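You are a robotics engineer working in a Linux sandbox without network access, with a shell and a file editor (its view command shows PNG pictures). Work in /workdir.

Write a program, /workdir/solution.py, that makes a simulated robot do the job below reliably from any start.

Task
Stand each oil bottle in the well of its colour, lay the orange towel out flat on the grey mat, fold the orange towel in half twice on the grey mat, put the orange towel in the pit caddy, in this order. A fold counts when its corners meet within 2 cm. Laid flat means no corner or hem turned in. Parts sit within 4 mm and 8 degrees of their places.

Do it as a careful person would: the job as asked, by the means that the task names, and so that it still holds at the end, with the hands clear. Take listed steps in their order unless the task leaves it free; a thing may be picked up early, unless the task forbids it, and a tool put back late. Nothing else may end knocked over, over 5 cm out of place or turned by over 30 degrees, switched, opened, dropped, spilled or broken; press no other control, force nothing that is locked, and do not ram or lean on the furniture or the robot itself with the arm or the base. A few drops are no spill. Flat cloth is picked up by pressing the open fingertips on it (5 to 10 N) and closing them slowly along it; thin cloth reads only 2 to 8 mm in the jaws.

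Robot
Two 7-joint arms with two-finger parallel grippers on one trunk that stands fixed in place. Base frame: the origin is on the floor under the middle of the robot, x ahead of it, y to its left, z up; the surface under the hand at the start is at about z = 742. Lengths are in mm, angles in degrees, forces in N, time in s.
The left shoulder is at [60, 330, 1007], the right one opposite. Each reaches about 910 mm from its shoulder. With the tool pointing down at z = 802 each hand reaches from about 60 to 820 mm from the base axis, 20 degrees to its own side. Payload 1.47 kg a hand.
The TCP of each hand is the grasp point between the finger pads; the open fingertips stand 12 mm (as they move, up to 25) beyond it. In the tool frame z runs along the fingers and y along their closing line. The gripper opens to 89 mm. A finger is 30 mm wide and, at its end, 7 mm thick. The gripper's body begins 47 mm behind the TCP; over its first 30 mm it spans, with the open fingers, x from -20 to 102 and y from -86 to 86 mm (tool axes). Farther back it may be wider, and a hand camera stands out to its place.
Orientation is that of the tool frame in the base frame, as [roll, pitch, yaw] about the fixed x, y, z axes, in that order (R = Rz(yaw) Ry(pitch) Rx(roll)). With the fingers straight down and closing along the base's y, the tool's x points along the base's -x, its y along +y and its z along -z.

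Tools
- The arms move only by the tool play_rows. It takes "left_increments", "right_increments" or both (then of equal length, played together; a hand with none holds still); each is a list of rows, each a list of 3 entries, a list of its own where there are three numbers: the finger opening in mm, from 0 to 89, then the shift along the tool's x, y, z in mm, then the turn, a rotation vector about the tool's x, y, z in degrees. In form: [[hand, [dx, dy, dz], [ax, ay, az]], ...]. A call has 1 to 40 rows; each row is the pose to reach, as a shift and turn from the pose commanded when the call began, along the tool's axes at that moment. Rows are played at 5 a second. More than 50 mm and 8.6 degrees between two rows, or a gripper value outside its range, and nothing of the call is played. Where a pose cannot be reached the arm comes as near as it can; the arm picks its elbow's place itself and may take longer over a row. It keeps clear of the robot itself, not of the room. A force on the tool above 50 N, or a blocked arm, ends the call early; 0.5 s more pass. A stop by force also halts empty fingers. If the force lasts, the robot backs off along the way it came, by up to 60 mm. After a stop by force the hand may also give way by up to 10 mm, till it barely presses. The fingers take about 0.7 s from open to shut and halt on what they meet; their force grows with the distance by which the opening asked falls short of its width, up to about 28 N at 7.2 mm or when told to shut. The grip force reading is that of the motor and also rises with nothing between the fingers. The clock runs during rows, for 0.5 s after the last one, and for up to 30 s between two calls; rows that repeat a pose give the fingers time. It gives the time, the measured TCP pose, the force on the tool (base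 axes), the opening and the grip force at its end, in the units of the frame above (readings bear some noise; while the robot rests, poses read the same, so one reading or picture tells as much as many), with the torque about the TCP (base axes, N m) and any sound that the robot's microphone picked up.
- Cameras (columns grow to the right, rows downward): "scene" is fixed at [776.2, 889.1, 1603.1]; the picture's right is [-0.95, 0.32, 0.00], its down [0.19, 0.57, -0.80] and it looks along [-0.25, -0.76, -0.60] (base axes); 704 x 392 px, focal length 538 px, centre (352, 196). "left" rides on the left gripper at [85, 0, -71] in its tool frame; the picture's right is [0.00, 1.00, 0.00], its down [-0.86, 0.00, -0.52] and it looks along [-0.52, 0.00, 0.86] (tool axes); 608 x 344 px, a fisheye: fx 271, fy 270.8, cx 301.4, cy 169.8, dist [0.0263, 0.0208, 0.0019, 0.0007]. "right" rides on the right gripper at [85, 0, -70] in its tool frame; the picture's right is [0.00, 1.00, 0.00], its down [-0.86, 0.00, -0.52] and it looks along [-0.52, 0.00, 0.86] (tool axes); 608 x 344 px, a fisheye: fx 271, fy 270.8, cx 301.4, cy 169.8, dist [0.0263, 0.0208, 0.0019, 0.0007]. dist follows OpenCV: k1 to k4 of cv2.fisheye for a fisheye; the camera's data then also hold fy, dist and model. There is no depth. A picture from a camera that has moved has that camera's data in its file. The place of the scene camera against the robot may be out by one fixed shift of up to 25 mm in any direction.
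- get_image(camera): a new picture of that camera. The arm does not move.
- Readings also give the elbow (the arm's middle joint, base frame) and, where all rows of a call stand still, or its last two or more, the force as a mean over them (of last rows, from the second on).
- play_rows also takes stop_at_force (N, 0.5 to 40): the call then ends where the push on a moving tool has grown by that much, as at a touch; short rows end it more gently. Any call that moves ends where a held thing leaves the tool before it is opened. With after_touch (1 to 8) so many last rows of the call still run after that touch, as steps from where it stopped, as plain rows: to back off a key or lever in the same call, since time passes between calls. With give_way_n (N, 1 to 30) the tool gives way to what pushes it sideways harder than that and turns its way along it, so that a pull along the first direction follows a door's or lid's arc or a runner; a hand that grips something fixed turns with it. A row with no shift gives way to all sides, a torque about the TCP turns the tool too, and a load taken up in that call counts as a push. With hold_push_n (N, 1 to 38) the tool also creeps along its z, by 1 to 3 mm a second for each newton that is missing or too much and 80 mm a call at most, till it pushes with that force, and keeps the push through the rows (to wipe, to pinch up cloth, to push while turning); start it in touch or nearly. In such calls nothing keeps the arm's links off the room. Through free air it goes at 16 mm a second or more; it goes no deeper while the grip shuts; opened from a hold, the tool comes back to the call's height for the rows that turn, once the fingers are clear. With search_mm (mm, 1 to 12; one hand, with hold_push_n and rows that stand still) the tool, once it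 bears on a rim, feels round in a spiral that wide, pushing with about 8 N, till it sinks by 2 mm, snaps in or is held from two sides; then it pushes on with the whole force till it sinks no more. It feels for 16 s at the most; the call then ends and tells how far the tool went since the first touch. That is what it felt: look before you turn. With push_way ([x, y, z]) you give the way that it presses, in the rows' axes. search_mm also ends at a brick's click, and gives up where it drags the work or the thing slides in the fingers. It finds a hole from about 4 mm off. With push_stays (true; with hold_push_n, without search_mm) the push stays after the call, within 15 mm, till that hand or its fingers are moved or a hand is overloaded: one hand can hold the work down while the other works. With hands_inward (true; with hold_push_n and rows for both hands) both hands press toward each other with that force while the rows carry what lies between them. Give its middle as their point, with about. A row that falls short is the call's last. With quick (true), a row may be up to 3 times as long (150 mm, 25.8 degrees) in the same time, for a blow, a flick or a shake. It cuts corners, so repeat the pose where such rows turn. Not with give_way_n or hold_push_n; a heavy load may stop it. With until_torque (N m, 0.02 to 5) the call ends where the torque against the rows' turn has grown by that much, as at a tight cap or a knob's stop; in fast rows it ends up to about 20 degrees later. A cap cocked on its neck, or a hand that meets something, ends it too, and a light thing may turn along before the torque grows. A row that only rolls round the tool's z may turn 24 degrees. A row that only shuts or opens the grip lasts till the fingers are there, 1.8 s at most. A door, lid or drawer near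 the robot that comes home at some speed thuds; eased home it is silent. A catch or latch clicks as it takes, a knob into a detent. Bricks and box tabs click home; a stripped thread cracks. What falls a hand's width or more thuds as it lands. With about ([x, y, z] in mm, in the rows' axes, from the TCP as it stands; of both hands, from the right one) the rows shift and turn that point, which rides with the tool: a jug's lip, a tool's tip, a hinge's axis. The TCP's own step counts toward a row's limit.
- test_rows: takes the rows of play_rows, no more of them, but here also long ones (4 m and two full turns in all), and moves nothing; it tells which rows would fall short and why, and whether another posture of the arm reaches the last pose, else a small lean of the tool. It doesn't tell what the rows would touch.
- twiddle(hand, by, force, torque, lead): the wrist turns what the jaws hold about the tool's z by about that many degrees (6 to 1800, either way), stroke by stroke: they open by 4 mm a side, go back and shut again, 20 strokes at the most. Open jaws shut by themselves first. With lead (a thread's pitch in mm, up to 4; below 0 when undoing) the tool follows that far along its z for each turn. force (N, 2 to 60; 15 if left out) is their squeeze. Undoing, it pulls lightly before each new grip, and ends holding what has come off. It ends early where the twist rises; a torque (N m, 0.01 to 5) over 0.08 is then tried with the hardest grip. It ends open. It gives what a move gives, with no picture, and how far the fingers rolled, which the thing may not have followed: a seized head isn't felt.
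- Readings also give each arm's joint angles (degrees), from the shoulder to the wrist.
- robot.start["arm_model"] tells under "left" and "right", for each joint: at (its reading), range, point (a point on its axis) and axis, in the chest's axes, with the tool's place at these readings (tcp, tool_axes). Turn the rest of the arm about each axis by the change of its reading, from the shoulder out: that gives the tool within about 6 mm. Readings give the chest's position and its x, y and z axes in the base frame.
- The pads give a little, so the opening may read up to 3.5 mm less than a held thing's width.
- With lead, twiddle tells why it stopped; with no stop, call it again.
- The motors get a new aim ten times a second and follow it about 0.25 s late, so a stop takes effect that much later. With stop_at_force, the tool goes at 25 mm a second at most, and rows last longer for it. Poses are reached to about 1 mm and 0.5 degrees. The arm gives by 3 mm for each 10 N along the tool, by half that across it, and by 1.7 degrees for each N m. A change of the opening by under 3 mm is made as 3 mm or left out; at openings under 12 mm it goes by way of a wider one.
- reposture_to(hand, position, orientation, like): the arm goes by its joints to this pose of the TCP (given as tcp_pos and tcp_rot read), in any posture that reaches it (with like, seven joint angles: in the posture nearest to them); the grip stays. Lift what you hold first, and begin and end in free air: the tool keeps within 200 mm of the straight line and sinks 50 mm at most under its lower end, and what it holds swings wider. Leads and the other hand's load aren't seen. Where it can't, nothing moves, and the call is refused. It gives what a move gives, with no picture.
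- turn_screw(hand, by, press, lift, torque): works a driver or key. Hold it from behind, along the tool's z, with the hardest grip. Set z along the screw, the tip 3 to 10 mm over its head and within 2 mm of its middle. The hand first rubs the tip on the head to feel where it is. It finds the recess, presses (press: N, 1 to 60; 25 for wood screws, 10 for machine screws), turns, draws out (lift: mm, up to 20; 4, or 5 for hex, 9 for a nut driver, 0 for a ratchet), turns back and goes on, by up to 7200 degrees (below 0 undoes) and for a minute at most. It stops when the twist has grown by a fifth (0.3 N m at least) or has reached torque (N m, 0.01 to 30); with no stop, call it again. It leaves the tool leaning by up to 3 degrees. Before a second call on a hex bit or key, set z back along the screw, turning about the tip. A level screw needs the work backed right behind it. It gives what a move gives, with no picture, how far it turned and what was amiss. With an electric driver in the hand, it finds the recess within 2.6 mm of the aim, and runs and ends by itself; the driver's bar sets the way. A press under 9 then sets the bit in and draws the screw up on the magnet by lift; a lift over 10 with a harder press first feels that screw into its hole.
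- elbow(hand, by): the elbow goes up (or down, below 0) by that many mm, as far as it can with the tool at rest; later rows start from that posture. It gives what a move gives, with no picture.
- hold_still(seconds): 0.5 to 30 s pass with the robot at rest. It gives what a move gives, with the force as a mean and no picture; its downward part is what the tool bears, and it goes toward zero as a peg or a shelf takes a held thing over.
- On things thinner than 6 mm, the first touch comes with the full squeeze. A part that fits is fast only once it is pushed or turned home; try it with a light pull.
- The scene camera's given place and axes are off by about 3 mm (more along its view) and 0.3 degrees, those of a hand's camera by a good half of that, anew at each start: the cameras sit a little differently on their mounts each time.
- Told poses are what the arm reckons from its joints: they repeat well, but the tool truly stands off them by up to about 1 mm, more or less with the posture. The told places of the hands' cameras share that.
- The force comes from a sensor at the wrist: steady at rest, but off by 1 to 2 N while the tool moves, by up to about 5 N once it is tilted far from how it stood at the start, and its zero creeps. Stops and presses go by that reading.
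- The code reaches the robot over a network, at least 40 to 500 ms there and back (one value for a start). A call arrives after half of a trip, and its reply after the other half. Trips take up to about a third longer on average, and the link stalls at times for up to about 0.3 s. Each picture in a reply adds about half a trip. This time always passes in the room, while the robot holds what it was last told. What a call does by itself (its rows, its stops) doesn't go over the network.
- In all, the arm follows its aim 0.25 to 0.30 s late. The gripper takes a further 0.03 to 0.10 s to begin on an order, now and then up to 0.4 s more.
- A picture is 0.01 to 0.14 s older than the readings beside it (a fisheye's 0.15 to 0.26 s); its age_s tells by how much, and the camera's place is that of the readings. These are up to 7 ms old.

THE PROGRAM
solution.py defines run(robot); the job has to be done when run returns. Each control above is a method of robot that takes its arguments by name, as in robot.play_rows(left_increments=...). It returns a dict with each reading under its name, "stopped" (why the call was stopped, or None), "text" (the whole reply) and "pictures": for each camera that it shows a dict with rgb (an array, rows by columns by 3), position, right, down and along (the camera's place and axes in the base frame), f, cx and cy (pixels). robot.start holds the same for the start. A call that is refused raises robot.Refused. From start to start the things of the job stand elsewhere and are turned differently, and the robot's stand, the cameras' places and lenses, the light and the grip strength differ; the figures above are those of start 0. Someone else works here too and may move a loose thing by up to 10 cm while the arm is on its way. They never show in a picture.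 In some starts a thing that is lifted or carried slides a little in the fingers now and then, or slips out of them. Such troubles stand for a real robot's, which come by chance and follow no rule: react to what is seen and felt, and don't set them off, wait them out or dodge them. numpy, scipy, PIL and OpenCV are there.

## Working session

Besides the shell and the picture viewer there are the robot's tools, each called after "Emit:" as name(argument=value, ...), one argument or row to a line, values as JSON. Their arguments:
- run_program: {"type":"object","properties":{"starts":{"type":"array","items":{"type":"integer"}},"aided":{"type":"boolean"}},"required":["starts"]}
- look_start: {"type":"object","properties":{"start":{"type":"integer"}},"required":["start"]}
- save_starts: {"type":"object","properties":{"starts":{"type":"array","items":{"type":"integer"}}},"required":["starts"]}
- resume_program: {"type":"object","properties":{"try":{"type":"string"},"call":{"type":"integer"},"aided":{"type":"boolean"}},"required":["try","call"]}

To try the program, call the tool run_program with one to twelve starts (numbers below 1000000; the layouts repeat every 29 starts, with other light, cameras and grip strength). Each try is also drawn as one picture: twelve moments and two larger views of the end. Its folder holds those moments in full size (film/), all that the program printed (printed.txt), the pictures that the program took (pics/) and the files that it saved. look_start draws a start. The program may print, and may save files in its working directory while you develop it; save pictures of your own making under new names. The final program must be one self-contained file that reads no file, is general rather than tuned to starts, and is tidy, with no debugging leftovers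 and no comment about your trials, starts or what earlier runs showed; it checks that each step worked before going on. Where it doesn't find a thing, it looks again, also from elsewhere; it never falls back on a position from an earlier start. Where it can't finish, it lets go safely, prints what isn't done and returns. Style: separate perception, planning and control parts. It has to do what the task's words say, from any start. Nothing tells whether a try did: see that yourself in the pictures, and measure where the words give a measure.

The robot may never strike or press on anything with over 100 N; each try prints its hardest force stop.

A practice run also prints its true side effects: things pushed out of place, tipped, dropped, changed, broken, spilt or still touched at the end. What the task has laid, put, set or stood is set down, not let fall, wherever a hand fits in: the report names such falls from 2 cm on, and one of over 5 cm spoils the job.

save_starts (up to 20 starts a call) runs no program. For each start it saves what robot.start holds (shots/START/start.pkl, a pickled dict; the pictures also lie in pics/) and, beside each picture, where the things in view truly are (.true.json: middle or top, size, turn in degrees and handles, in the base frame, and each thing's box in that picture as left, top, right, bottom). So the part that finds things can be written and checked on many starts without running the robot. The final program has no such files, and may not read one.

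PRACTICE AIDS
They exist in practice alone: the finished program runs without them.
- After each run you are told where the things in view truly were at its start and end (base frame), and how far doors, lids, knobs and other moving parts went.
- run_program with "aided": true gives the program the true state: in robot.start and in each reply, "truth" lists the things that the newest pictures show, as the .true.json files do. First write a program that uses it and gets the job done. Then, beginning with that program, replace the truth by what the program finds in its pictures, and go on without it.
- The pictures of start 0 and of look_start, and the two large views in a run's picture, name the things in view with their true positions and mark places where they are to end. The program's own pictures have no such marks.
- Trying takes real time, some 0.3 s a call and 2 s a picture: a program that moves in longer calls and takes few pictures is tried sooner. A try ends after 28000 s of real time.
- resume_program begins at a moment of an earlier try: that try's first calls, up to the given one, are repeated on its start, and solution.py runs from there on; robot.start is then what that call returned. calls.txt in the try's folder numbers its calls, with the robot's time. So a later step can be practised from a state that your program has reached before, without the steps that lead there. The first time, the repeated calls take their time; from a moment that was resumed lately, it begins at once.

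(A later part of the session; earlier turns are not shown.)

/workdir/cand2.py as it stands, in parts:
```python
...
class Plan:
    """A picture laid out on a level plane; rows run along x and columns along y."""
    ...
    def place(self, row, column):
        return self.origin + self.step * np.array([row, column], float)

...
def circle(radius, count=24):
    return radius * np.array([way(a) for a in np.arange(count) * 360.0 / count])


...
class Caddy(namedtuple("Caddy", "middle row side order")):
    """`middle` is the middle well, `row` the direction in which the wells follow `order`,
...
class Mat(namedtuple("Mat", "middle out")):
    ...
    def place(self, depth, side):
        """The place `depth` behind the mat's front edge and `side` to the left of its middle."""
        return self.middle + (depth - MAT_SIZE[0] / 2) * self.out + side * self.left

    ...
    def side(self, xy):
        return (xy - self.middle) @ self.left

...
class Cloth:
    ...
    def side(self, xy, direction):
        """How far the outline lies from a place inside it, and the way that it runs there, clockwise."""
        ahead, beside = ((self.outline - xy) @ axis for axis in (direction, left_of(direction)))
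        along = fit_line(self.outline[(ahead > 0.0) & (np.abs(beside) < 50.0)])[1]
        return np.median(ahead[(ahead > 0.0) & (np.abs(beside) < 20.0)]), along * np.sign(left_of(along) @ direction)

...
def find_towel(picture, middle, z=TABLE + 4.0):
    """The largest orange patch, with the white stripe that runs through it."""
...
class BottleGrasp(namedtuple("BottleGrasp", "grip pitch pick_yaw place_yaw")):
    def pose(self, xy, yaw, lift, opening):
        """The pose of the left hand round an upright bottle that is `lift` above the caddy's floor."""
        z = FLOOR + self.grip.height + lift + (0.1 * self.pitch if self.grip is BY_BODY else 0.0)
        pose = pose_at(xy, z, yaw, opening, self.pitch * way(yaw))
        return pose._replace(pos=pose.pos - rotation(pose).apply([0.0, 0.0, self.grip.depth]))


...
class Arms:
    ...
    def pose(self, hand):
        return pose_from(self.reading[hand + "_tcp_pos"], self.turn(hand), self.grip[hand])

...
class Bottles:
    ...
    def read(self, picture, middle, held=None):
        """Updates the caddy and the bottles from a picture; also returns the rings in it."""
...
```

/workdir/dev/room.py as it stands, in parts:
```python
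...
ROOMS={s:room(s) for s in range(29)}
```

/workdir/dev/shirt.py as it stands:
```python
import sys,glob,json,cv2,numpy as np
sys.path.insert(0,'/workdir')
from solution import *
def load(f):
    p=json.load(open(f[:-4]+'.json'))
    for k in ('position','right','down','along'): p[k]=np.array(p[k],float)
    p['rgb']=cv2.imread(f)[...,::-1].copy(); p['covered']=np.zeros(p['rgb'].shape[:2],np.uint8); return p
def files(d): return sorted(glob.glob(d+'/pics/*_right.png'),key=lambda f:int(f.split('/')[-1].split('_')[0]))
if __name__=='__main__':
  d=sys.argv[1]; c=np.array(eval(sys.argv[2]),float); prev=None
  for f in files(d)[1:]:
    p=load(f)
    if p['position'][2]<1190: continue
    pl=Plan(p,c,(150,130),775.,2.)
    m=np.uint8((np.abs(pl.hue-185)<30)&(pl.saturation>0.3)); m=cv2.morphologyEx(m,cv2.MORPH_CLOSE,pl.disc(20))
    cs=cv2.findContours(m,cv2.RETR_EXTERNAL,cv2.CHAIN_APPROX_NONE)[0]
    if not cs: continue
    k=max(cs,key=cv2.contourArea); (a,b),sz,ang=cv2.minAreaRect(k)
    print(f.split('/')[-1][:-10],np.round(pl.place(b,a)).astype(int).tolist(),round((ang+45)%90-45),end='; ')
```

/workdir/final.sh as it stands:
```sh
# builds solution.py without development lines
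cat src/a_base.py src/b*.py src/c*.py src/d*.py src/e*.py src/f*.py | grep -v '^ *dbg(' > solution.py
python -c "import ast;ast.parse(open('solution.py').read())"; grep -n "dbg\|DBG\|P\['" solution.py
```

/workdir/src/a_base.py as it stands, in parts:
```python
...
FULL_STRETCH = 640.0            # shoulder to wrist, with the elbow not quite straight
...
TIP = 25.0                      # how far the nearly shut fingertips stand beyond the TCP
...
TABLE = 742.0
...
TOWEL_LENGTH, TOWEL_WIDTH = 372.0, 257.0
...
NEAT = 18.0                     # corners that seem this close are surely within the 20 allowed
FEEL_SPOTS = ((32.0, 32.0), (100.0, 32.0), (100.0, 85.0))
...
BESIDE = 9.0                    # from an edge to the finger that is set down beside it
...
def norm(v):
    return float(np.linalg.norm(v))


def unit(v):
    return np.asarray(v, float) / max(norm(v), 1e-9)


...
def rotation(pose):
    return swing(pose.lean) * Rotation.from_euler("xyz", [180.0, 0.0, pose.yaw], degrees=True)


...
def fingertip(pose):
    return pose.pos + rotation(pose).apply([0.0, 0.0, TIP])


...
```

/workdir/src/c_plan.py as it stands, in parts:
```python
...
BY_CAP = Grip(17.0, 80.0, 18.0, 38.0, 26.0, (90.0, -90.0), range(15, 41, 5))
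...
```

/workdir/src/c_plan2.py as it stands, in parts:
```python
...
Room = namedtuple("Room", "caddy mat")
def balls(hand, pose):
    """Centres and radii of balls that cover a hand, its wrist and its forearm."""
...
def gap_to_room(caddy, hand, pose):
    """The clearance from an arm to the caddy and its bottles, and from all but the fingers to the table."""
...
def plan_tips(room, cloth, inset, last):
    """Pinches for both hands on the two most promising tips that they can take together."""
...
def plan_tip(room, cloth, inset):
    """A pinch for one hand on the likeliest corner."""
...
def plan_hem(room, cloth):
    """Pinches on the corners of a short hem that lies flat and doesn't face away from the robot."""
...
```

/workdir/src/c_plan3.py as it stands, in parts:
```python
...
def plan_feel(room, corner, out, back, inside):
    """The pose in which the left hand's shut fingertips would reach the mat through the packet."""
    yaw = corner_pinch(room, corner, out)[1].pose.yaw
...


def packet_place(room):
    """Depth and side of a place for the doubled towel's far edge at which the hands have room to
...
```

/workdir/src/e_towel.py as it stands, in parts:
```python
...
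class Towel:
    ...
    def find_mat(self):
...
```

```bash
cd /workdir && cat > dev/rep.py <<'E'
import sys; sys.path.insert(0,'/workdir/dev')
from shirt import *
d='/workdir/runs/091_start555555'
fs=files(d); mat=find_mat(load(fs[1]),(560,-230)); print(mat)
cad=Caddy(np.array([619.,173.]),unit(np.array([552-684,199-147.])),1,('green','yellow','red','blue','purple')); print(cad.tray)
room=Room(cad,mat); ims=[]
for n in (941,1734,1841,1853):
    p=load(f'{d}/pics/{n}_right.png'); cl=find_towel(p,(450,-220))
    pl=Plan(p,(450,-270),(330,400),746.,1.); im=np.uint8(pl.rgb[...,::-1]*255).copy()
    pt=lambda xy:tuple(np.int32(xy[:2]-pl.origin)[::-1].tolist())
    for ins in (18.,):
        pin=plan_hem(room,cl) or plan_tips(room,cl,ins,None) or plan_tip(room,cl,ins)
        for h,q in pin.items():
            print(n,h,np.round(q.pose.pos),round(q.pose.yaw),np.round(q.pose.lean),q.pose.grip,'side',round(mat.side(q.pose.pos[:2])))
            for c,r in zip(*balls(h,q.pose)):
                cv2.circle(im,pt(c),int(r),(0,255,255) if c[2]-r<TABLE+60 else (90,90,90),1)
    ims.append(im[::-1,::-1])
cv2.imwrite('/workdir/pics/a.png',np.vstack([np.hstack(ims[:2]),np.hstack(ims[2:])]))
E
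python3 dev/rep.py
```

```text
Mat(middle=array([ 467., -203.]), out=array([1., 0.]))
[569.51919002  47.39486697]
941 left [ 260. -214.  765.] -20 [19. -7.] 56.0 side -11
941 right [ 304. -354.  767.] 18 [0. 0.] 42.0 side -151
1734 left [ 476. -144.  767.] 15 [0. 0.] 42.0 side 59
1734 right [ 543. -391.  767.] 15 [0. 0.] 42.0 side -188
1841 left [ 484. -115.  767.] 20 [0. 0.] 42.0 side 88
1841 right [ 599. -400.  767.] 281 [ 0. -0.] 56.0 side -197
1853 left [453. -99. 767.] 22 [0. 0.] 42.0 side 104
1853 right [ 588. -395.  767.] 271 [ 0. -0.] 56.0 side -192
```

View /workdir/pics/a.png

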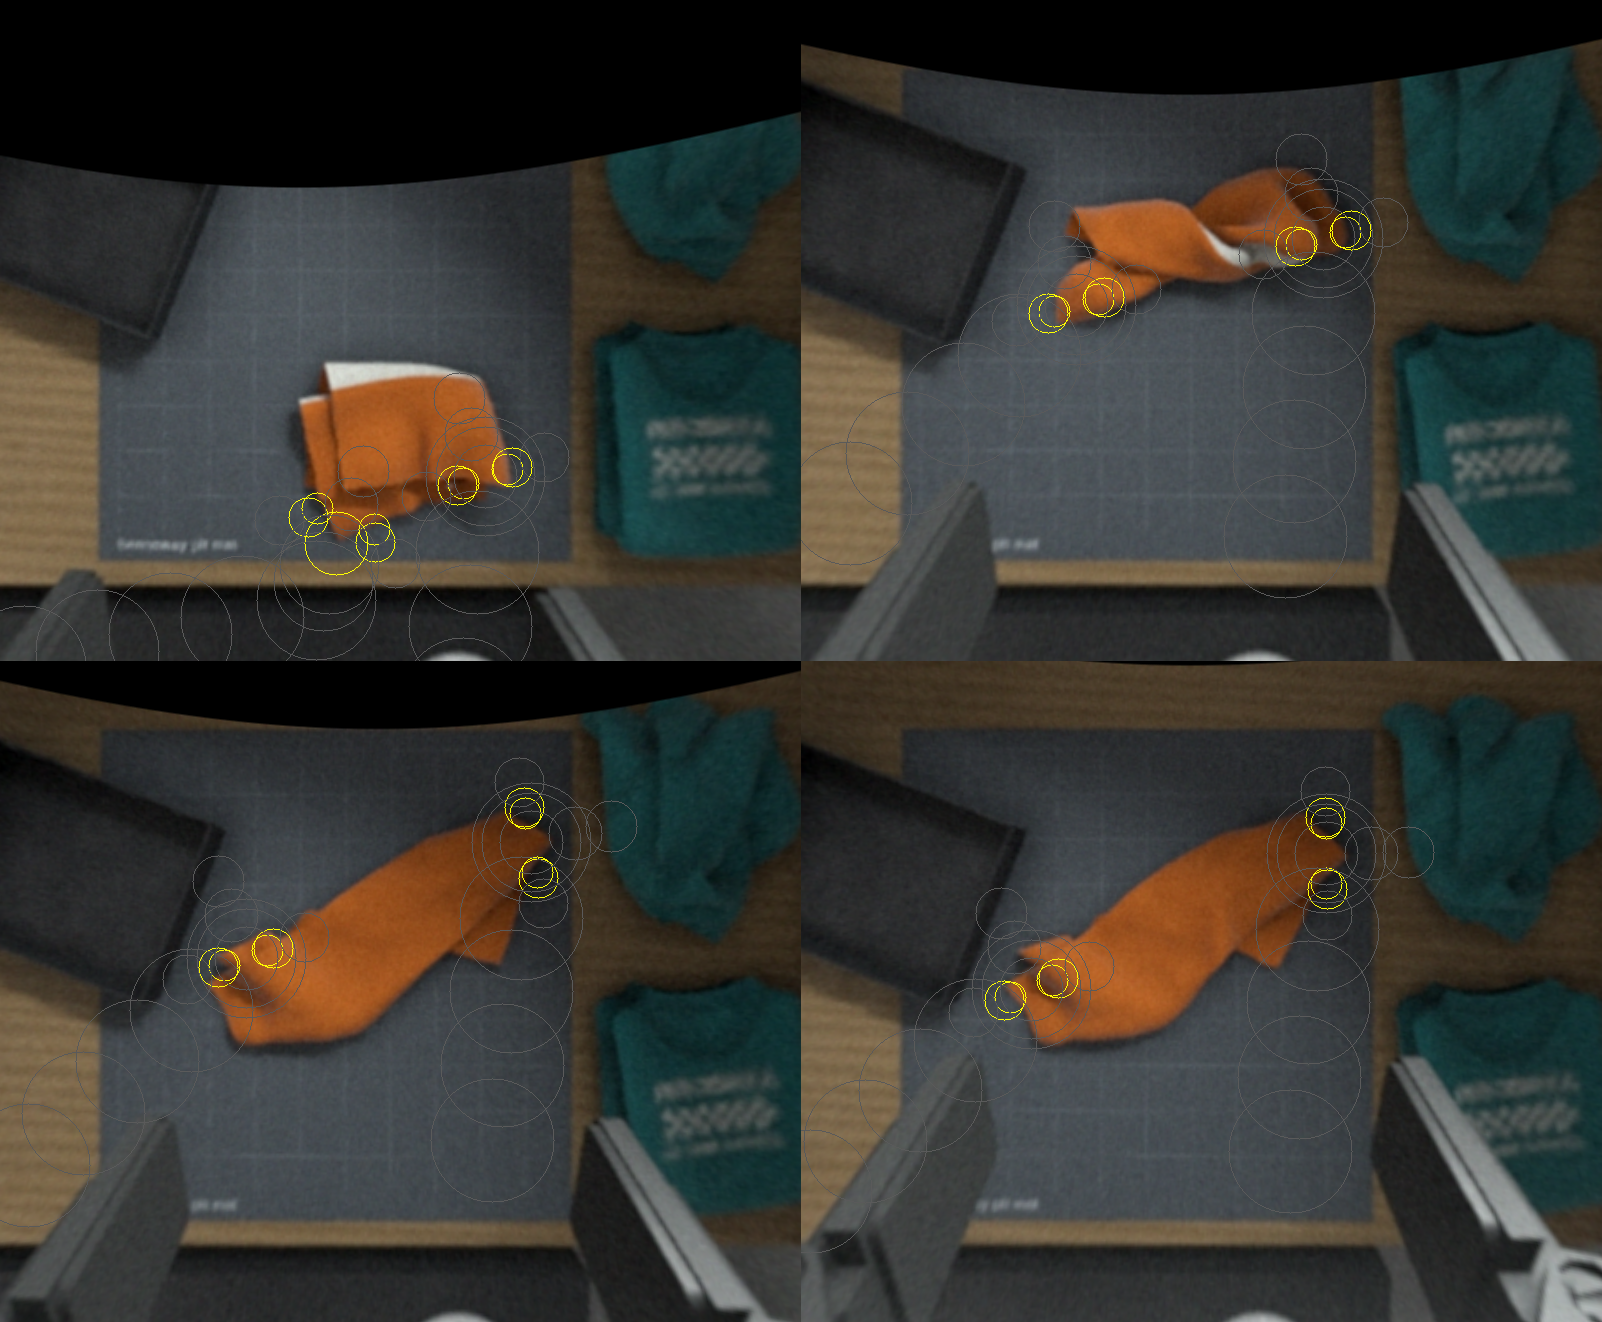

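```bash
cd /workdir && python3 - <<'E'
p='src/a_base.py'; s=open(p).read()
s=s.replace("FEEL_SPOTS = ((32.0, 32.0), (100.0, 32.0), (100.0, 85.0))\n","FEEL_SPOTS = ((32.0, 32.0), (100.0, 32.0), (100.0, 85.0))       # at the packet's corners, hem and inside\n")
open(p,'w').write(s)
E
sh final.sh; diff cand2.py solution.py; python3 -m pyflakes solution.py; python3 -c "import solution; print('ok')"; awk 'length>120' solution.py | wc -l; cp solution.py cand3.py; for n in 821223 463529 931650 272379 946264 782572 453512 733489 501729 664816 365036 233503; do ls -d runs/*start$n 2>/dev/null; done
```

```text
51a52,53
> FEEL_SPOTS = ((32.0, 32.0), (100.0, 32.0), (100.0, 85.0))       # at the packet's corners, hem and inside
> EVEN = 1.9                      # a packet whose thickness varies more than this has a fifth layer somewhere
1207c1209
< def plan_feel(room, corner, out, back):
---
> def plan_feel(room, corner, out, back, inside):
1210c1212
<     return within_reach("left", pose_at(corner - back * out - 32.0 * left_of(out), TABLE, yaw, 0.0))
---
>     return within_reach("left", pose_at(corner - back * out - inside * left_of(out), TABLE, yaw, 0.0))
1743c1745
<         for _ in range(30):
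---
>         for _ in range(70):
1792,1794c1794,1796
<     def thickness(self, corner, out, back):
<         """Feels how thick the packet is beside its left edge, so far back from its four corners."""
<         arms, pose = self.arms, plan_feel(self.room, corner, out, back)
---
>     def thickness(self, corner, out, spot):
>         """Feels how thick the packet is at a spot, so far back from its four corners and in from its left edge."""
>         arms, pose = self.arms, plan_feel(self.room, corner, out, *spot)
1826,1827c1828,1829
<         if abs(self.thickness(corner, out, 32.0) - self.thickness(corner, out, 100.0)) > 2.2:
<             raise Setback("a corner is turned in")
---
>         if np.ptp([self.thickness(corner, out, spot) for spot in FEEL_SPOTS]) > EVEN:
>             raise Setback("a corner or a hem is turned in")
ok
3
python3.13: No module named pyflakes
```

```bash
cd /workdir && awk 'length>120 {print FILENAME": "FNR": "$0}' src/*.py | grep -v "dbg("; ls shots | wc -l; ls shots | head -40 | tr '\n' ' '; ls shots/0 shots/0/pics; grep -l "Room(" dev/*.py
```

```text
src/c_plan.py: 127:                     + 0.2 * max(need - EASY_STRETCH, 0.0) + 5.0 * max(need - FULL_STRETCH, 0.0) + 15.0 * (grip is BY_CAP)
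src/c_plan3.py: 71:                                                   pinch.pose.yaw, pinch.grip, -lean * over))} for along, z, lean in stops]
src/c_plan3.py: 127:                                                   heading(-out) + turn, GENTLE, -lean * out))} for back, z, lean in stops]
29
0 1 10 11 12 13 14 15 16 17 18 19 2 20 21 22 23 24 25 26 27 28 3 4 5 6 7 8 9 shots/0:
pics
start.pkl

shots/0/pics:
000_left.json
000_left.png
000_left.true.json
000_right.json
000_right.png
000_right.true.json
000_scene.json
000_scene.png
000_scene.true.json
dev/rep.py
dev/room.py
```

```bash
cd /workdir && cat dev/room.py | head -30; sed -n 120,130p src/c_plan.py; sed -n 66,72p src/c_plan3.py; sed -n 123,128p src/c_plan3.py
```

```text
import sys,glob,json,pickle,os; sys.path.insert(0,'/workdir')
os.chdir("/tmp")
from solution import *
def room(s):
    T={}
    for f in glob.glob(f'/workdir/shots/{s%29}/pics/*.true.json'):
        j=json.load(open(f))
        for t in (j if isinstance(j,list) else j.get('things',j.get('truth',[]))): T[t['name'],'top' in t]=t
    c=np.array(T['pit caddy',False]['centre'][:2],float); tr=np.array(T['pit caddy',True]['top'][:2],float)
    a=T['pit caddy',False]; ang=a['yaw']
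    inw=max((way(ang+90*k) for k in range(4)),key=lambda v:v@(tr-c))
    return Room(Caddy(c-115*inw,-left_of(inw),1,tuple(HUES)),Mat(np.array(T['grey mat',True]['top'][:2],float),way(0)))
ROOMS={s:room(s) for s in range(29)}
    for grip in (BY_BODY, BY_CAP):
        for pitch, turn, skew, aside in product(grip.pitches, grip.turns, (0, -10, 10), (0, -30, 30, -60, 60, 90)):
            yaw = heading(caddy.row) + turn + skew
            grasp = BottleGrasp(grip, pitch, (bearing("left", bottle) if pitch else yaw) + aside, yaw)
            poses = grasp.pose(bottle, grasp.pick_yaw, OVER_BOTTLES, 0.0), grasp.pose(well, yaw, OVER_BOTTLES, 0.0)
            need, wrist = max(stretch("left", pose) for pose in poses), max(abs(roll("left", pose)) for pose in poses)
            cost = (pitch + 0.7 * abs(skew) + 0.05 * (wrist + abs(aside)) + 0.5 * max(wrist - 110.0, 0.0)
                    + 0.2 * max(need - EASY_STRETCH, 0.0) + 5.0 * max(need - FULL_STRETCH, 0.0) + 15.0 * (grip is BY_CAP)
                    + 4.0 * max(3.0 - finger_room(bottle, grasp.pick_yaw, grip.opening, others), 0.0))
            options.append((cost, grasp))
    return min(options, key=lambda entry: entry[0])[1]
    end = ((near_left + far_left) / 2 - start) @ over + 0.23 * skew + 4.3 - bite
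    pinch = edge_pinch(start, over, bite, 0.0, -90.0, 8.0)
    stops = ((bite + 4.0, 22.0, 10.0), (bite + 8.0, 40.0, 45.0), (bite + 30.0, 52.0, 62.0), (bite + 70.0, 58.0, 62.0),
             (end - 70.0, 54.0, 58.0), (end - 20.0, 44.0, 48.0), (end, 32.0, 42.0))
    return pinch, [{"right": by_fingertip(pose_at(start + along * (over + skew / end * out), TABLE + z,
                                                  pinch.pose.yaw, pinch.grip, -lean * over))} for along, z, lean in stops]


def over_packet(grip, out, turn, stops):
    """Legs of the left hand between the packet's middle and the place of the corner that it holds."""
    return [{"left": within_reach("left", pose_at(grip - back * way(heading(out) + 20.0), TABLE + z,
                                                  heading(-out) + turn, GENTLE, -lean * out))} for back, z, lean in stops]
```

```bash
cd /workdir && python3 - <<'E'
p='src/c_plan.py'; s=open(p).read()
s=s.replace("""max(need - FULL_STRETCH, 0.0) + 15.0 * (grip is BY_CAP)
                    + 4.0""","""max(need - FULL_STRETCH, 0.0)
                    + 15.0 * (grip is BY_CAP)
                    + 4.0""")
open(p,'w').write(s)
p='src/c_plan3.py'; s=open(p).read()
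s=s.replace("""-lean * over))} for along, z, lean in stops]""","""-lean * over))}
                   for along, z, lean in stops]""")
s=s.replace("""-lean * out))} for back, z, lean in stops]""","""-lean * out))}
            for back, z, lean in stops]""")
open(p,'w').write(s)
E
sh final.sh; cat > /tmp/t.py <<'E'
import sys; sys.path.insert(0,'/workdir/dev')
from room import *
for s,r in ROOMS.items():
    far,side=packet_place(r); c=r.mat.place(far+6,side+TOWEL_WIDTH/2+15); o=[]
    for spot in FEEL_SPOTS:
        p=plan_feel(r,c,r.mat.out,*spot); R=rotation(p)
        low=min((p.pos+R.apply([x,y,TIP]))[2] for x in(-15,15) for y in(-7,7))-fingertip(p)[2]
        o.append(f'{norm(p.lean):.0f}/{-low:.1f}/{gap_to_room(r.caddy,"left",p):.0f}')
    print(s,r.mat.middle,round(side),*o)
E
python3 /tmp/t.py
```

```text
0 [ 565. -305.] 52 0/-0.0/65 0/-0.0/65 0/-0.0/65
1 [ 465. -255.] 42 0/-0.0/45 0/-0.0/65 0/-0.0/65
2 [ 465. -205.] -14 0/-0.0/32 0/-0.0/54 0/-0.0/65
3 [ 515. -305.] 42 0/-0.0/65 0/-0.0/65 0/-0.0/65
4 [ 515. -155.] -34 0/-0.0/32 0/-0.0/52 0/-0.0/61
5 [ 465. -205.] 42 0/-0.0/65 0/-0.0/65 0/-0.0/65
6 [ 515. -105.] 22 0/-0.0/27 0/-0.0/65 0/-0.0/65
7 [ 465. -255.] -34 0/-0.0/47 0/-0.0/65 0/-0.0/65
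8 [ 515. -255.] 42 0/-0.0/65 0/-0.0/65 0/-0.0/65
9 [ 565. -105.] 42 0/-0.0/65 0/-0.0/65 0/-0.0/65
10 [ 515. -205.] -4 0/-0.0/32 0/-0.0/56 0/-0.0/65
11 [ 615. -205.] 42 0/-0.0/65 0/-0.0/65 0/-0.0/65
12 [ 515. -305.] 36 0/-0.0/53 0/-0.0/65 0/-0.0/65
13 [ 615. -205.] -8 0/-0.0/43 0/-0.0/65 0/-0.0/65
14 [ 565. -105.] -28 0/-0.0/46 0/-0.0/65 0/-0.0/65
15 [ 565. -155.] -58 0/-0.0/65 0/-0.0/65 0/-0.0/65
16 [ 565. -155.] 42 0/-0.0/65 0/-0.0/65 0/-0.0/65
17 [ 565. -155.] 42 0/-0.0/65 0/-0.0/65 0/-0.0/65
18 [ 515. -255.] 36 0/-0.0/59 0/-0.0/65 0/-0.0/65
19 [ 465. -305.] -28 0/-0.0/45 0/-0.0/63 0/-0.0/65
20 [ 465. -105.] 42 0/-0.0/65 0/-0.0/65 0/-0.0/65
21 [ 615. -155.] -8 0/-0.0/63 0/-0.0/65 0/-0.0/65
22 [ 565. -155.] 42 0/-0.0/65 0/-0.0/65 0/-0.0/65
23 [ 465. -105.] 42 0/-0.0/65 0/-0.0/65 0/-0.0/65
24 [ 465. -255.] 32 0/-0.0/39 0/-0.0/65 0/-0.0/65
25 [ 565. -255.] 42 0/-0.0/65 0/-0.0/65 0/-0.0/65
26 [ 565. -255.] -14 0/-0.0/57 0/-0.0/65 0/-0.0/65
27 [ 465. -255.] 42 0/-0.0/65 0/-0.0/65 0/-0.0/65
28 [ 515. -255.] 42 0/-0.0/65 0/-0.0/65 0/-0.0/65
```

```bash
cd /workdir && cp solution.py cand3.py && python3 -c "import solution; print('ok')" && grep -c "dbg\|DBG" solution.py
```

```text
ok
0
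```

Emit:
run_program(
  starts=[821223,463529,931650,272379,946264,782572,453512,733489,501729,664816,365036,233503],
)

```text
start 821223: the program ran to its end; ended at 1001 s after 453 calls; force stops 0; side effects: none; picture: runs/093_start821223/film.png
truly, at the start (base frame, mm): pit caddy middle [631.0, 4.0, 761.0], turned -166.0 degrees; green capped oil middle [564.0, 41.0, 793.0], turned -166.0 degrees; yellow capped oil middle [673.0, 68.0, 792.0], turned -166.0 degrees; red capped oil middle [603.0, -1.0, 793.0], turned -166.0 degrees; blue capped oil middle [618.0, 55.0, 792.0], turned -166.0 degrees; purple capped oil middle [658.0, 13.0, 793.0], turned -166.0 degrees; orange towel middle [323.0, 154.0, 762.0], its own corners [[334.0, 143.0, 743.0], [412.0, 199.0, 751.0], [356.0, 238.0, 776.0], [361.0, 19.0, 743.0]], 25% lying open; grey mat top [465.0, -255.0, 741.0], turned 90.0 degrees; pit caddy top [636.0, -16.0, 745.0], turned 14.0 degrees; red tape gun middle [624.0, 302.0, 769.0], turned 10.0 degrees; brown spares carton right bottom flap middle [499.0, 465.0, 744.0], turned to -0.0 degrees (shut 90.0, open 0.0); brown spares carton back bottom flap middle [495.0, 495.0, 751.0], turned to 0.0 degrees (shut 90.0, open 0.0); brown spares carton right wall middle [582.0, 465.0, 744.0], turned to 2.0 degrees (shut 90.0, open 0.0)
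truly, at the end (base frame, mm): pit caddy middle [631.0, 4.0, 761.0], turned -166.0 degrees; green capped oil middle [672.0, 132.0, 792.0], turned -165.0 degrees; yellow capped oil middle [637.0, 124.0, 792.0], turned -166.0 degrees; red capped oil middle [603.0, 116.0, 792.0], turned -166.0 degrees; blue capped oil middle [568.0, 106.0, 792.0], turned -165.0 degrees; purple capped oil middle [535.0, 98.0, 792.0], turned -166.0 degrees; orange towel middle [642.0, -14.0, 760.0], its own corners [[727.0, -80.0, 752.0], [718.0, -87.0, 761.0], [714.0, -81.0, 773.0], [713.0, -76.0, 750.0]], 26% lying open; grey mat top [465.0, -255.0, 741.0], turned 90.0 degrees; pit caddy top [636.0, -15.0, 745.0], turned 14.0 degrees; brown spares carton back bottom flap middle [495.0, 495.0, 751.0], turned to 0.0 degrees (shut 90.0, open 0.0); brown spares carton right wall middle [582.0, 465.0, 744.0], turned to 2.0 degrees (shut 90.0, open 0.0); brown spares carton back wall middle [582.0, 495.0, 751.0], turned to 178.0 degrees (shut 90.0, open 0.0); red tape gun middle [624.0, 302.0, 769.0], turned 10.0 degrees; folded club t-shirt middle [345.0, -605.0, 771.0], turned -89.0 degrees; folded club t-shirt middle [355.0, -601.0, 750.0], turned -91.0 degrees; brown spares carton back top flap middle [668.0, 495.0, 751.0], turned to 0.0 degrees (shut 90.0, open 0.0)
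truly, parts that move: brown spares carton right bottom flap turns from 90 (shut) to 0 (open) degrees: -0 at the start, -0 to -0 on the way, -0 at the end; brown spares carton back bottom flap turns from 90 (shut) to 0 (open) degrees: 0 at the start, 0 to 0 on the way, 0 at the end; brown spares carton right wall turns from 90 (shut) to 0 (open) degrees: 2 at the start, 2 to 2 on the way, 2 at the end; brown spares carton back wall turns from 90 (shut) to 0 (open) degrees: 178 at the start, 178 to 178 on the way, 178 at the end; brown spares carton back top flap turns from 90 (shut) to 0 (open) degrees: 0 at the start, 0 to 0 on the way, 0 at the end; brown spares carton right top flap turns from 90 (shut) to 0 (open) degrees: -0 at the start, -0 to -0 on the way, -0 at the end; brown spares carton front bottom flap turns from 90 (shut) to 0 (open) degrees: 0 at the start, 0 to 0 on the way, 0 at the end; brown spares carton left bottom flap turns from 90 (shut) to 0 (open) degrees: 0 at the start, 0 to 0 on the way, 0 at the end

start 463529: the program ran to its end; ended at 560 s after 311 calls; force stops 0; side effects: none; picture: runs/093_start463529/film.png
truly, at the start (base frame, mm): pit caddy middle [695.0, 163.0, 761.0], turned -98.0 degrees; green capped oil middle [636.0, 114.0, 793.0], turned -98.0 degrees; yellow capped oil middle [651.0, 225.0, 792.0], turned -98.0 degrees; red capped oil middle [690.0, 135.0, 793.0], turned -98.0 degrees; blue capped oil middle [644.0, 170.0, 792.0], turned -98.0 degrees; purple capped oil middle [697.0, 191.0, 792.0], turned -98.0 degrees; orange towel middle [337.0, 214.0, 760.0], its own corners [[363.0, 166.0, 743.0], [410.0, 290.0, 751.0], [264.0, 244.0, 756.0], [424.0, 136.0, 743.0]], 25% lying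 open; grey mat top [565.0, -155.0, 741.0], turned 90.0 degrees; pit caddy top [715.0, 160.0, 745.0], turned 82.0 degrees; red tape gun middle [724.0, 402.0, 769.0], turned 10.0 degrees; brown spares carton right bottom flap middle [600.0, 565.0, 744.0], turned to -0.0 degrees (shut 90.0, open 0.0); brown spares carton back bottom flap middle [596.0, 595.0, 751.0], turned to 0.0 degrees (shut 90.0, open 0.0); brown spares carton right wall middle [682.0, 565.0, 744.0], turned to 2.0 degrees (shut 90.0, open 0.0); brown spares carton back wall middle [682.0, 595.0, 751.0], turned to 178.0 degrees (shut 90.0, open 0.0)
truly, at the end (base frame, mm): pit caddy middle [695.0, 163.0, 761.0], turned -98.0 degrees; green capped oil middle [592.0, 248.0, 792.0], turned -97.0 degrees; yellow capped oil middle [587.0, 213.0, 792.0], turned -98.0 degrees; red capped oil middle [582.0, 179.0, 792.0], turned -98.0 degrees; blue capped oil middle [578.0, 143.0, 793.0], turned -97.0 degrees; purple capped oil middle [574.0, 108.0, 793.0], turned -97.0 degrees; orange towel middle [719.0, 167.0, 759.0], its own corners [[815.0, 218.0, 754.0], [815.0, 216.0, 747.0], [803.0, 213.0, 747.0], [814.0, 202.0, 770.0]], 26% lying open; grey mat top [565.0, -155.0, 741.0], turned 90.0 degrees; pit caddy top [715.0, 160.0, 745.0], turned 82.0 degrees; folded club t-shirt middle [445.0, -505.0, 771.0], turned -89.0 degrees; folded club t-shirt middle [455.0, -501.0, 750.0], turned -91.0 degrees; brown spares carton right bottom flap middle [600.0, 565.0, 744.0], turned to -0.0 degrees (shut 90.0, open 0.0); red tape gun middle [724.0, 402.0, 769.0], turned 10.0 degrees; brown spares carton back bottom flap middle [596.0, 595.0, 751.0], turned to 0.0 degrees (shut 90.0, open 0.0); brown spares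 carton right wall middle [682.0, 565.0, 744.0], turned to 2.0 degrees (shut 90.0, open 0.0); brown spares carton back wall middle [682.0, 595.0, 751.0], turned to 178.0 degrees (shut 90.0, open 0.0)
truly, parts that move: brown spares carton right bottom flap turns from 90 (shut) to 0 (open) degrees: -0 at the start, -0 to -0 on the way, -0 at the end; brown spares carton back bottom flap turns from 90 (shut) to 0 (open) degrees: 0 at the start, 0 to 0 on the way, 0 at the end; brown spares carton right wall turns from 90 (shut) to 0 (open) degrees: 2 at the start, 2 to 2 on the way, 2 at the end; brown spares carton back wall turns from 90 (shut) to 0 (open) degrees: 178 at the start, 178 to 178 on the way, 178 at the end; brown spares carton back top flap turns from 90 (shut) to 0 (open) degrees: 0 at the start, 0 to 0 on the way, 0 at the end; brown spares carton right top flap turns from 90 (shut) to 0 (open) degrees: -0 at the start, -0 to -0 on the way, -0 at the end

start 931650: the program ran to its end; ended at 4162 s after 1789 calls; force stops 0; side effects: none; picture: runs/093_start931650/film.png
truly, at the start (base frame, mm): pit caddy middle [705.0, 103.0, 760.0], turned -86.0 degrees; green capped oil middle [657.0, 44.0, 791.0], turned -86.0 degrees; yellow capped oil middle [650.0, 155.0, 791.0], turned -86.0 degrees; red capped oil middle [705.0, 75.0, 791.0], turned -86.0 degrees; blue capped oil middle [654.0, 99.0, 791.0], turned -86.0 degrees; purple capped oil middle [702.0, 131.0, 791.0], turned -86.0 degrees; orange towel middle [399.0, 68.0, 762.0], its own corners [[409.0, 59.0, 743.0], [487.0, 128.0, 750.0], [439.0, 156.0, 771.0], [443.0, -71.0, 745.0]], 27% lying open; grey mat top [565.0, -255.0, 741.0], turned 90.0 degrees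; pit caddy top [725.0, 104.0, 744.0], turned 94.0 degrees; brown spares carton right bottom flap middle [599.0, 465.0, 744.0], turned to -0.0 degrees (shut 90.0, open 0.0); brown spares carton back bottom flap middle [595.0, 495.0, 751.0], turned to 0.0 degrees (shut 90.0, open 0.0); red tape gun middle [724.0, 302.0, 769.0], turned 10.0 degrees
truly, at the end (base frame, mm): pit caddy middle [706.0, 103.0, 760.0], turned -86.0 degrees; green capped oil middle [588.0, 166.0, 791.0], turned -86.0 degrees; yellow capped oil middle [590.0, 131.0, 791.0], turned -87.0 degrees; red capped oil middle [592.0, 95.0, 791.0], turned -86.0 degrees; blue capped oil middle [594.0, 60.0, 791.0], turned -86.0 degrees; purple capped oil middle [597.0, 25.0, 791.0], turned -86.0 degrees; orange towel middle [726.0, 111.0, 758.0], its own corners [[805.0, 186.0, 747.0], [812.0, 176.0, 751.0], [804.0, 174.0, 766.0], [791.0, 171.0, 748.0]], 26% lying open; grey mat top [565.0, -255.0, 741.0], turned 90.0 degrees; pit caddy top [726.0, 104.0, 744.0], turned 94.0 degrees; brown spares carton back bottom flap middle [595.0, 495.0, 751.0], turned to 0.0 degrees (shut 90.0, open 0.0); brown spares carton right bottom flap middle [599.0, 465.0, 744.0], turned to -0.0 degrees (shut 90.0, open 0.0); folded club t-shirt middle [445.0, -605.0, 771.0], turned -89.0 degrees; folded club t-shirt middle [455.0, -600.0, 750.0], turned -91.0 degrees; brown spares carton right wall middle [682.0, 465.0, 744.0], turned to 2.0 degrees (shut 90.0, open 0.0); brown spares carton back wall middle [682.0, 495.0, 751.0], turned to 178.0 degrees (shut 90.0, open 0.0); red tape gun middle [724.0, 302.0, 769.0], turned 10.0 degrees
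truly, parts that move: brown spares carton right bottom flap turns from 90 (shut) to 0 (open) degrees: -0 at the start, -0 to -0 on the way, -0 at the end; brown spares carton back bottom flap turns from 90 (shut) to 0 (open) degrees: 0 at the start, 0 to 0 on the way, 0 at the end; brown spares carton right wall turns from 90 (shut) to 0 (open) degrees: 2 at the start, 2 to 2 on the way, 2 at the end; brown spares carton back wall turns from 90 (shut) to 0 (open) degrees: 178 at the start, 178 to 178 on the way, 178 at the end; brown spares carton back top flap turns from 90 (shut) to 0 (open) degrees: 0 at the start, 0 to 0 on the way, 0 at the end; brown spares carton front bottom flap turns from 90 (shut) to 0 (open) degrees: 0 at the start, 0 to 0 on the way, 0 at the end; brown spares carton right top flap turns from 90 (shut) to 0 (open) degrees: -0 at the start, -0 to -0 on the way, -0 at the end; brown spares carton left bottom flap turns from 90 (shut) to 0 (open) degrees: 0 at the start, 0 to 0 on the way, 0 at the end

start 272379: the program ran to its end; ended at 529 s after 287 calls; force stops 0; side effects: none; picture: runs/093_start272379/film.png
truly, at the start (base frame, mm): pit caddy middle [742.0, 153.0, 760.0], turned -91.0 degrees; green capped oil middle [689.0, 98.0, 791.0], turned -91.0 degrees; yellow capped oil middle [691.0, 210.0, 791.0], turned -91.0 degrees; red capped oil middle [740.0, 125.0, 791.0], turned -91.0 degrees; blue capped oil middle [690.0, 154.0, 791.0], turned -91.0 degrees; purple capped oil middle [741.0, 181.0, 791.0], turned -91.0 degrees; orange towel middle [460.0, 227.0, 763.0], its own corners [[470.0, 222.0, 743.0], [546.0, 291.0, 763.0], [486.0, 317.0, 791.0], [509.0, 102.0, 743.0]], 26% lying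 open; grey mat top [615.0, -205.0, 741.0], turned 90.0 degrees; pit caddy top [762.0, 153.0, 744.0], turned 89.0 degrees
truly, at the end (base frame, mm): pit caddy middle [742.0, 153.0, 760.0], turned -91.0 degrees; green capped oil middle [629.0, 227.0, 791.0], turned -91.0 degrees; yellow capped oil middle [628.0, 192.0, 791.0], turned -92.0 degrees; red capped oil middle [628.0, 156.0, 791.0], turned -169.0 degrees; blue capped oil middle [627.0, 121.0, 791.0], turned -91.0 degrees; purple capped oil middle [627.0, 85.0, 791.0], turned -91.0 degrees; orange towel middle [765.0, 162.0, 759.0], its own corners [[853.0, 222.0, 749.0], [857.0, 216.0, 747.0], [841.0, 213.0, 747.0], [854.0, 210.0, 773.0]], 26% lying open; grey mat top [615.0, -205.0, 741.0], turned 90.0 degrees; pit caddy top [762.0, 153.0, 744.0], turned 89.0 degrees; folded club t-shirt middle [495.0, -554.0, 771.0], turned -89.0 degrees; folded club t-shirt middle [505.0, -550.0, 750.0], turned -91.0 degrees; brown spares carton right bottom flap middle [649.0, 515.0, 744.0], turned to -0.0 degrees (shut 90.0, open 0.0); brown spares carton back bottom flap middle [645.0, 545.0, 751.0], turned to 0.0 degrees (shut 90.0, open 0.0); brown spares carton right wall middle [732.0, 515.0, 744.0], turned to 2.0 degrees (shut 90.0, open 0.0); brown spares carton back wall middle [732.0, 545.0, 751.0], turned to 178.0 degrees (shut 90.0, open 0.0); red tape gun middle [774.0, 352.0, 769.0], turned 10.0 degrees
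truly, parts that move: brown spares carton right bottom flap turns from 90 (shut) to 0 (open) degrees: -0 at the start, -0 to -0 on the way, -0 at the end; brown spares carton back bottom flap turns from 90 (shut) to 0 (open) degrees: 0 at the start, 0 to 0 on the way, 0 at the end; brown spares carton right wall turns from 90 (shut) to 0 (open) degrees: 2 at the start, 2 to 2 on the way, 2 at the end; brown spares carton back wall turns from 90 (shut) to 0 (open) degrees: 178 at the start, 178 to 178 on the way, 178 at the end; brown spares carton back top flap turns from 90 (shut) to 0 (open) degrees: 0 at the start, 0 to 0 on the way, 0 at the end

start 946264: the program ran to its end; ended at 1651 s after 1162 calls; force stops 0; side effects: none; picture: runs/093_start946264/film.png
truly, at the start (base frame, mm): pit caddy middle [686.0, 209.0, 761.0], turned -179.0 degrees; green capped oil middle [630.0, 261.0, 792.0], turned -179.0 degrees; yellow capped oil middle [742.0, 262.0, 792.0], turned -179.0 degrees; red capped oil middle [658.0, 211.0, 792.0], turned -179.0 degrees; blue capped oil middle [686.0, 261.0, 792.0], turned -179.0 degrees; purple capped oil middle [714.0, 211.0, 792.0], turned -179.0 degrees; orange towel middle [322.0, 206.0, 761.0], its own corners [[341.0, 184.0, 743.0], [384.0, 288.0, 750.0], [255.0, 205.0, 766.0], [421.0, 112.0, 744.0]], 28% lying open; grey mat top [465.0, -105.0, 741.0], turned 90.0 degrees; pit caddy top [686.0, 189.0, 745.0], turned 1.0 degrees; brown spares carton right bottom flap middle [499.0, 615.0, 744.0], turned to -0.0 degrees (shut 90.0, open 0.0); red tape gun middle [624.0, 452.0, 769.0], turned 10.0 degrees; brown spares carton back bottom flap middle [495.0, 645.0, 751.0], turned to 0.0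 degrees (shut 90.0, open 0.0); brown spares carton right wall middle [582.0, 615.0, 744.0], turned to 2.0 degrees (shut 90.0, open 0.0); brown spares carton back wall middle [582.0, 645.0, 751.0], turned to 178.0 degrees (shut 90.0, open 0.0); brown spares carton back top flap middle [668.0, 645.0, 751.0], turned to 0.0 degrees (shut 90.0, open 0.0); brown spares carton front bottom flap middle [495.0, 785.0, 742.0], turned to 0.0 degrees (shut 90.0, open 0.0)
truly, at the end (base frame, mm): pit caddy middle [686.0, 209.0, 761.0], turned -179.0 degrees; green capped oil middle [756.0, 324.0, 792.0], turned -171.0 degrees; yellow capped oil middle [720.0, 324.0, 792.0], turned -179.0 degrees; red capped oil middle [686.0, 324.0, 792.0], turned -179.0 degrees; blue capped oil middle [650.0, 323.0, 792.0], turned -180.0 degrees; purple capped oil middle [615.0, 323.0, 792.0], turned -179.0 degrees; orange towel middle [695.0, 187.0, 760.0], its own corners [[761.0, 107.0, 750.0], [749.0, 100.0, 758.0], [748.0, 103.0, 774.0], [749.0, 112.0, 749.0]], 26% lying open; grey mat top [465.0, -105.0, 741.0], turned 90.0 degrees; pit caddy top [686.0, 189.0, 745.0], turned 1.0 degrees; folded club t-shirt middle [345.0, -455.0, 771.0], turned -89.0 degrees; folded club t-shirt middle [355.0, -451.0, 750.0], turned -91.0 degrees; red tape gun middle [624.0, 452.0, 769.0], turned 10.0 degrees; teal club t-shirt middle [636.0, -450.0, 766.0], its own corners (two of the hem, then the upper outer ends) [[644.0, -433.0, 741.0], [586.0, -467.0, 741.0], [549.0, -489.0, 745.0], [709.0, -384.0, 741.0]], the middle of its top edge [521.0, -451.0, 741.0], 24% lying open; brown spares carton right bottom flap middle [499.0, 615.0, 744.0], turned to -0.0 degrees (shut 90.0, open 0.0); brown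 spares carton right wall middle [582.0, 615.0, 744.0], turned to 2.0 degrees (shut 90.0, open 0.0); brown spares carton back bottom flap middle [495.0, 645.0, 751.0], turned to 0.0 degrees (shut 90.0, open 0.0)
truly, parts that move: brown spares carton right bottom flap turns from 90 (shut) to 0 (open) degrees: -0 at the start, -0 to -0 on the way, -0 at the end; brown spares carton back bottom flap turns from 90 (shut) to 0 (open) degrees: 0 at the start, 0 to 0 on the way, 0 at the end; brown spares carton right wall turns from 90 (shut) to 0 (open) degrees: 2 at the start, 2 to 2 on the way, 2 at the end; brown spares carton back wall turns from 90 (shut) to 0 (open) degrees: 178 at the start, 178 to 178 on the way, 178 at the end; brown spares carton back top flap turns from 90 (shut) to 0 (open) degrees: 0 at the start, 0 to 0 on the way, 0 at the end; brown spares carton front bottom flap turns from 90 (shut) to 0 (open) degrees: 0 at the start, 0 to 0 on the way, 0 at the end; brown spares carton right top flap turns from 90 (shut) to 0 (open) degrees: -0 at the start, -0 to -0 on the way, -0 at the end

start 782572: the program ran to its end; ended at 1455 s after 690 calls; force stops 0; side effects: none; picture: runs/093_start782572/film.png
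truly, at the start (base frame, mm): pit caddy middle [524.0, 37.0, 761.0], turned -166.0 degrees; green capped oil middle [457.0, 74.0, 792.0], turned -166.0 degrees; yellow capped oil middle [566.0, 101.0, 792.0], turned -166.0 degrees; red capped oil middle [496.0, 32.0, 793.0], turned -166.0 degrees; blue capped oil middle [512.0, 87.0, 792.0], turned -166.0 degrees; purple capped oil middle [551.0, 46.0, 793.0], turned -166.0 degrees; orange towel middle [243.0, 109.0, 760.0], its own corners [[240.0, 72.0, 743.0], [345.0, 126.0, 749.0], [304.0, 156.0, 759.0], [268.0, 2.0, 743.0]], 28% lying open; grey mat top [465.0, -255.0, 741.0], turned 90.0 degrees; pit caddy top [529.0, 17.0, 745.0], turned 14.0 degrees; red tape gun middle [624.0, 302.0, 769.0], turned 10.0 degrees; brown spares carton right bottom flap middle [499.0, 465.0, 744.0], turned to -0.0 degrees (shut 90.0, open 0.0); brown spares carton back bottom flap middle [495.0, 495.0, 751.0], turned to 0.0 degrees (shut 90.0, open 0.0); brown spares carton right wall middle [582.0, 465.0, 744.0], turned to 2.0 degrees (shut 90.0, open 0.0); brown spares carton back wall middle [582.0, 495.0, 751.0], turned to 178.0 degrees (shut 90.0, open 0.0)
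truly, at the end (base frame, mm): pit caddy middle [524.0, 37.0, 761.0], turned -166.0 degrees; green capped oil middle [566.0, 165.0, 792.0], turned -166.0 degrees; yellow capped oil middle [531.0, 157.0, 792.0], turned -166.0 degrees; red capped oil middle [497.0, 148.0, 792.0], turned -166.0 degrees; blue capped oil middle [462.0, 139.0, 792.0], turned -166.0 degrees; purple capped oil middle [428.0, 131.0, 792.0], turned -166.0 degrees; orange towel middle [540.0, 23.0, 760.0], its own corners [[621.0, -46.0, 757.0], [622.0, -46.0, 750.0], [612.0, -39.0, 749.0], [615.0, -48.0, 765.0]], 26% lying open; grey mat top [465.0, -255.0, 741.0], turned 90.0 degrees; pit caddy top [529.0, 17.0, 745.0], turned 14.0 degrees; brown spares carton right bottom flap middle [499.0, 465.0, 744.0], turned to -0.0 degrees (shut 90.0, open 0.0); brown spares carton back bottom flap middle [495.0, 495.0, 751.0], turned to 0.0 degrees (shut 90.0, open 0.0); brown spares carton right wall middle [582.0, 465.0, 744.0], turned to 2.0 degrees (shut 90.0, open 0.0); brown spares carton back wall middle [582.0, 495.0, 751.0], turned to 178.0 degrees (shut 90.0, open 0.0); folded club t-shirt middle [345.0, -605.0, 771.0], turned -89.0 degrees; red tape gun middle [624.0, 302.0, 769.0], turned 10.0 degrees; folded club t-shirt middle [355.0, -601.0, 750.0], turned -91.0 degrees
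truly, parts that move: brown spares carton right bottom flap turns from 90 (shut) to 0 (open) degrees: -0 at the start, -0 to -0 on the way, -0 at the end; brown spares carton back bottom flap turns from 90 (shut) to 0 (open) degrees: 0 at the start, 0 to 0 on the way, 0 at the end; brown spares carton right wall turns from 90 (shut) to 0 (open) degrees: 2 at the start, 2 to 2 on the way, 2 at the end; brown spares carton back wall turns from 90 (shut) to 0 (open) degrees: 178 at the start, 178 to 178 on the way, 178 at the end; brown spares carton back top flap turns from 90 (shut) to 0 (open) degrees: 0 at the start, 0 to 0 on the way, 0 at the end; brown spares carton front bottom flap turns from 90 (shut) to 0 (open) degrees: 0 at the start, 0 to 0 on the way, 0 at the end; brown spares carton right top flap turns from 90 (shut) to 0 (open) degrees: -0 at the start, -0 to -0 on the way, -0 at the end

start 453512: the program ran to its end; ended at 480 s after 277 calls; force stops 0; side effects: none; picture: runs/093_start453512/film.png
truly, at the start (base frame, mm): pit caddy middle [575.0, 100.0, 761.0], turned 179.0 degrees; green capped oil middle [520.0, 154.0, 792.0], turned 179.0 degrees; yellow capped oil middle [632.0, 151.0, 792.0], turned 179.0 degrees; red capped oil middle [547.0, 103.0, 792.0], turned 179.0 degrees; blue capped oil middle [576.0, 152.0, 792.0], turned 179.0 degrees; purple capped oil middle [603.0, 102.0, 792.0], turned 179.0 degrees; orange towel middle [346.0, 224.0, 760.0], its own corners [[354.0, 209.0, 743.0], [449.0, 251.0, 744.0], [270.0, 304.0, 748.0], [353.0, 107.0, 782.0]], 27% lying open; grey mat top [515.0, -205.0, 741.0], turned 90.0 degrees; pit caddy top [574.0, 80.0, 745.0], turned -1.0 degrees; red tape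 gun middle [674.0, 352.0, 769.0], turned 10.0 degrees; brown spares carton right bottom flap middle [549.0, 515.0, 744.0], turned to -0.0 degrees (shut 90.0, open 0.0); brown spares carton back bottom flap middle [545.0, 545.0, 751.0], turned to 0.0 degrees (shut 90.0, open 0.0); brown spares carton right wall middle [632.0, 515.0, 744.0], turned to 2.0 degrees (shut 90.0, open 0.0); brown spares carton back wall middle [632.0, 545.0, 751.0], turned to 178.0 degrees (shut 90.0, open 0.0)
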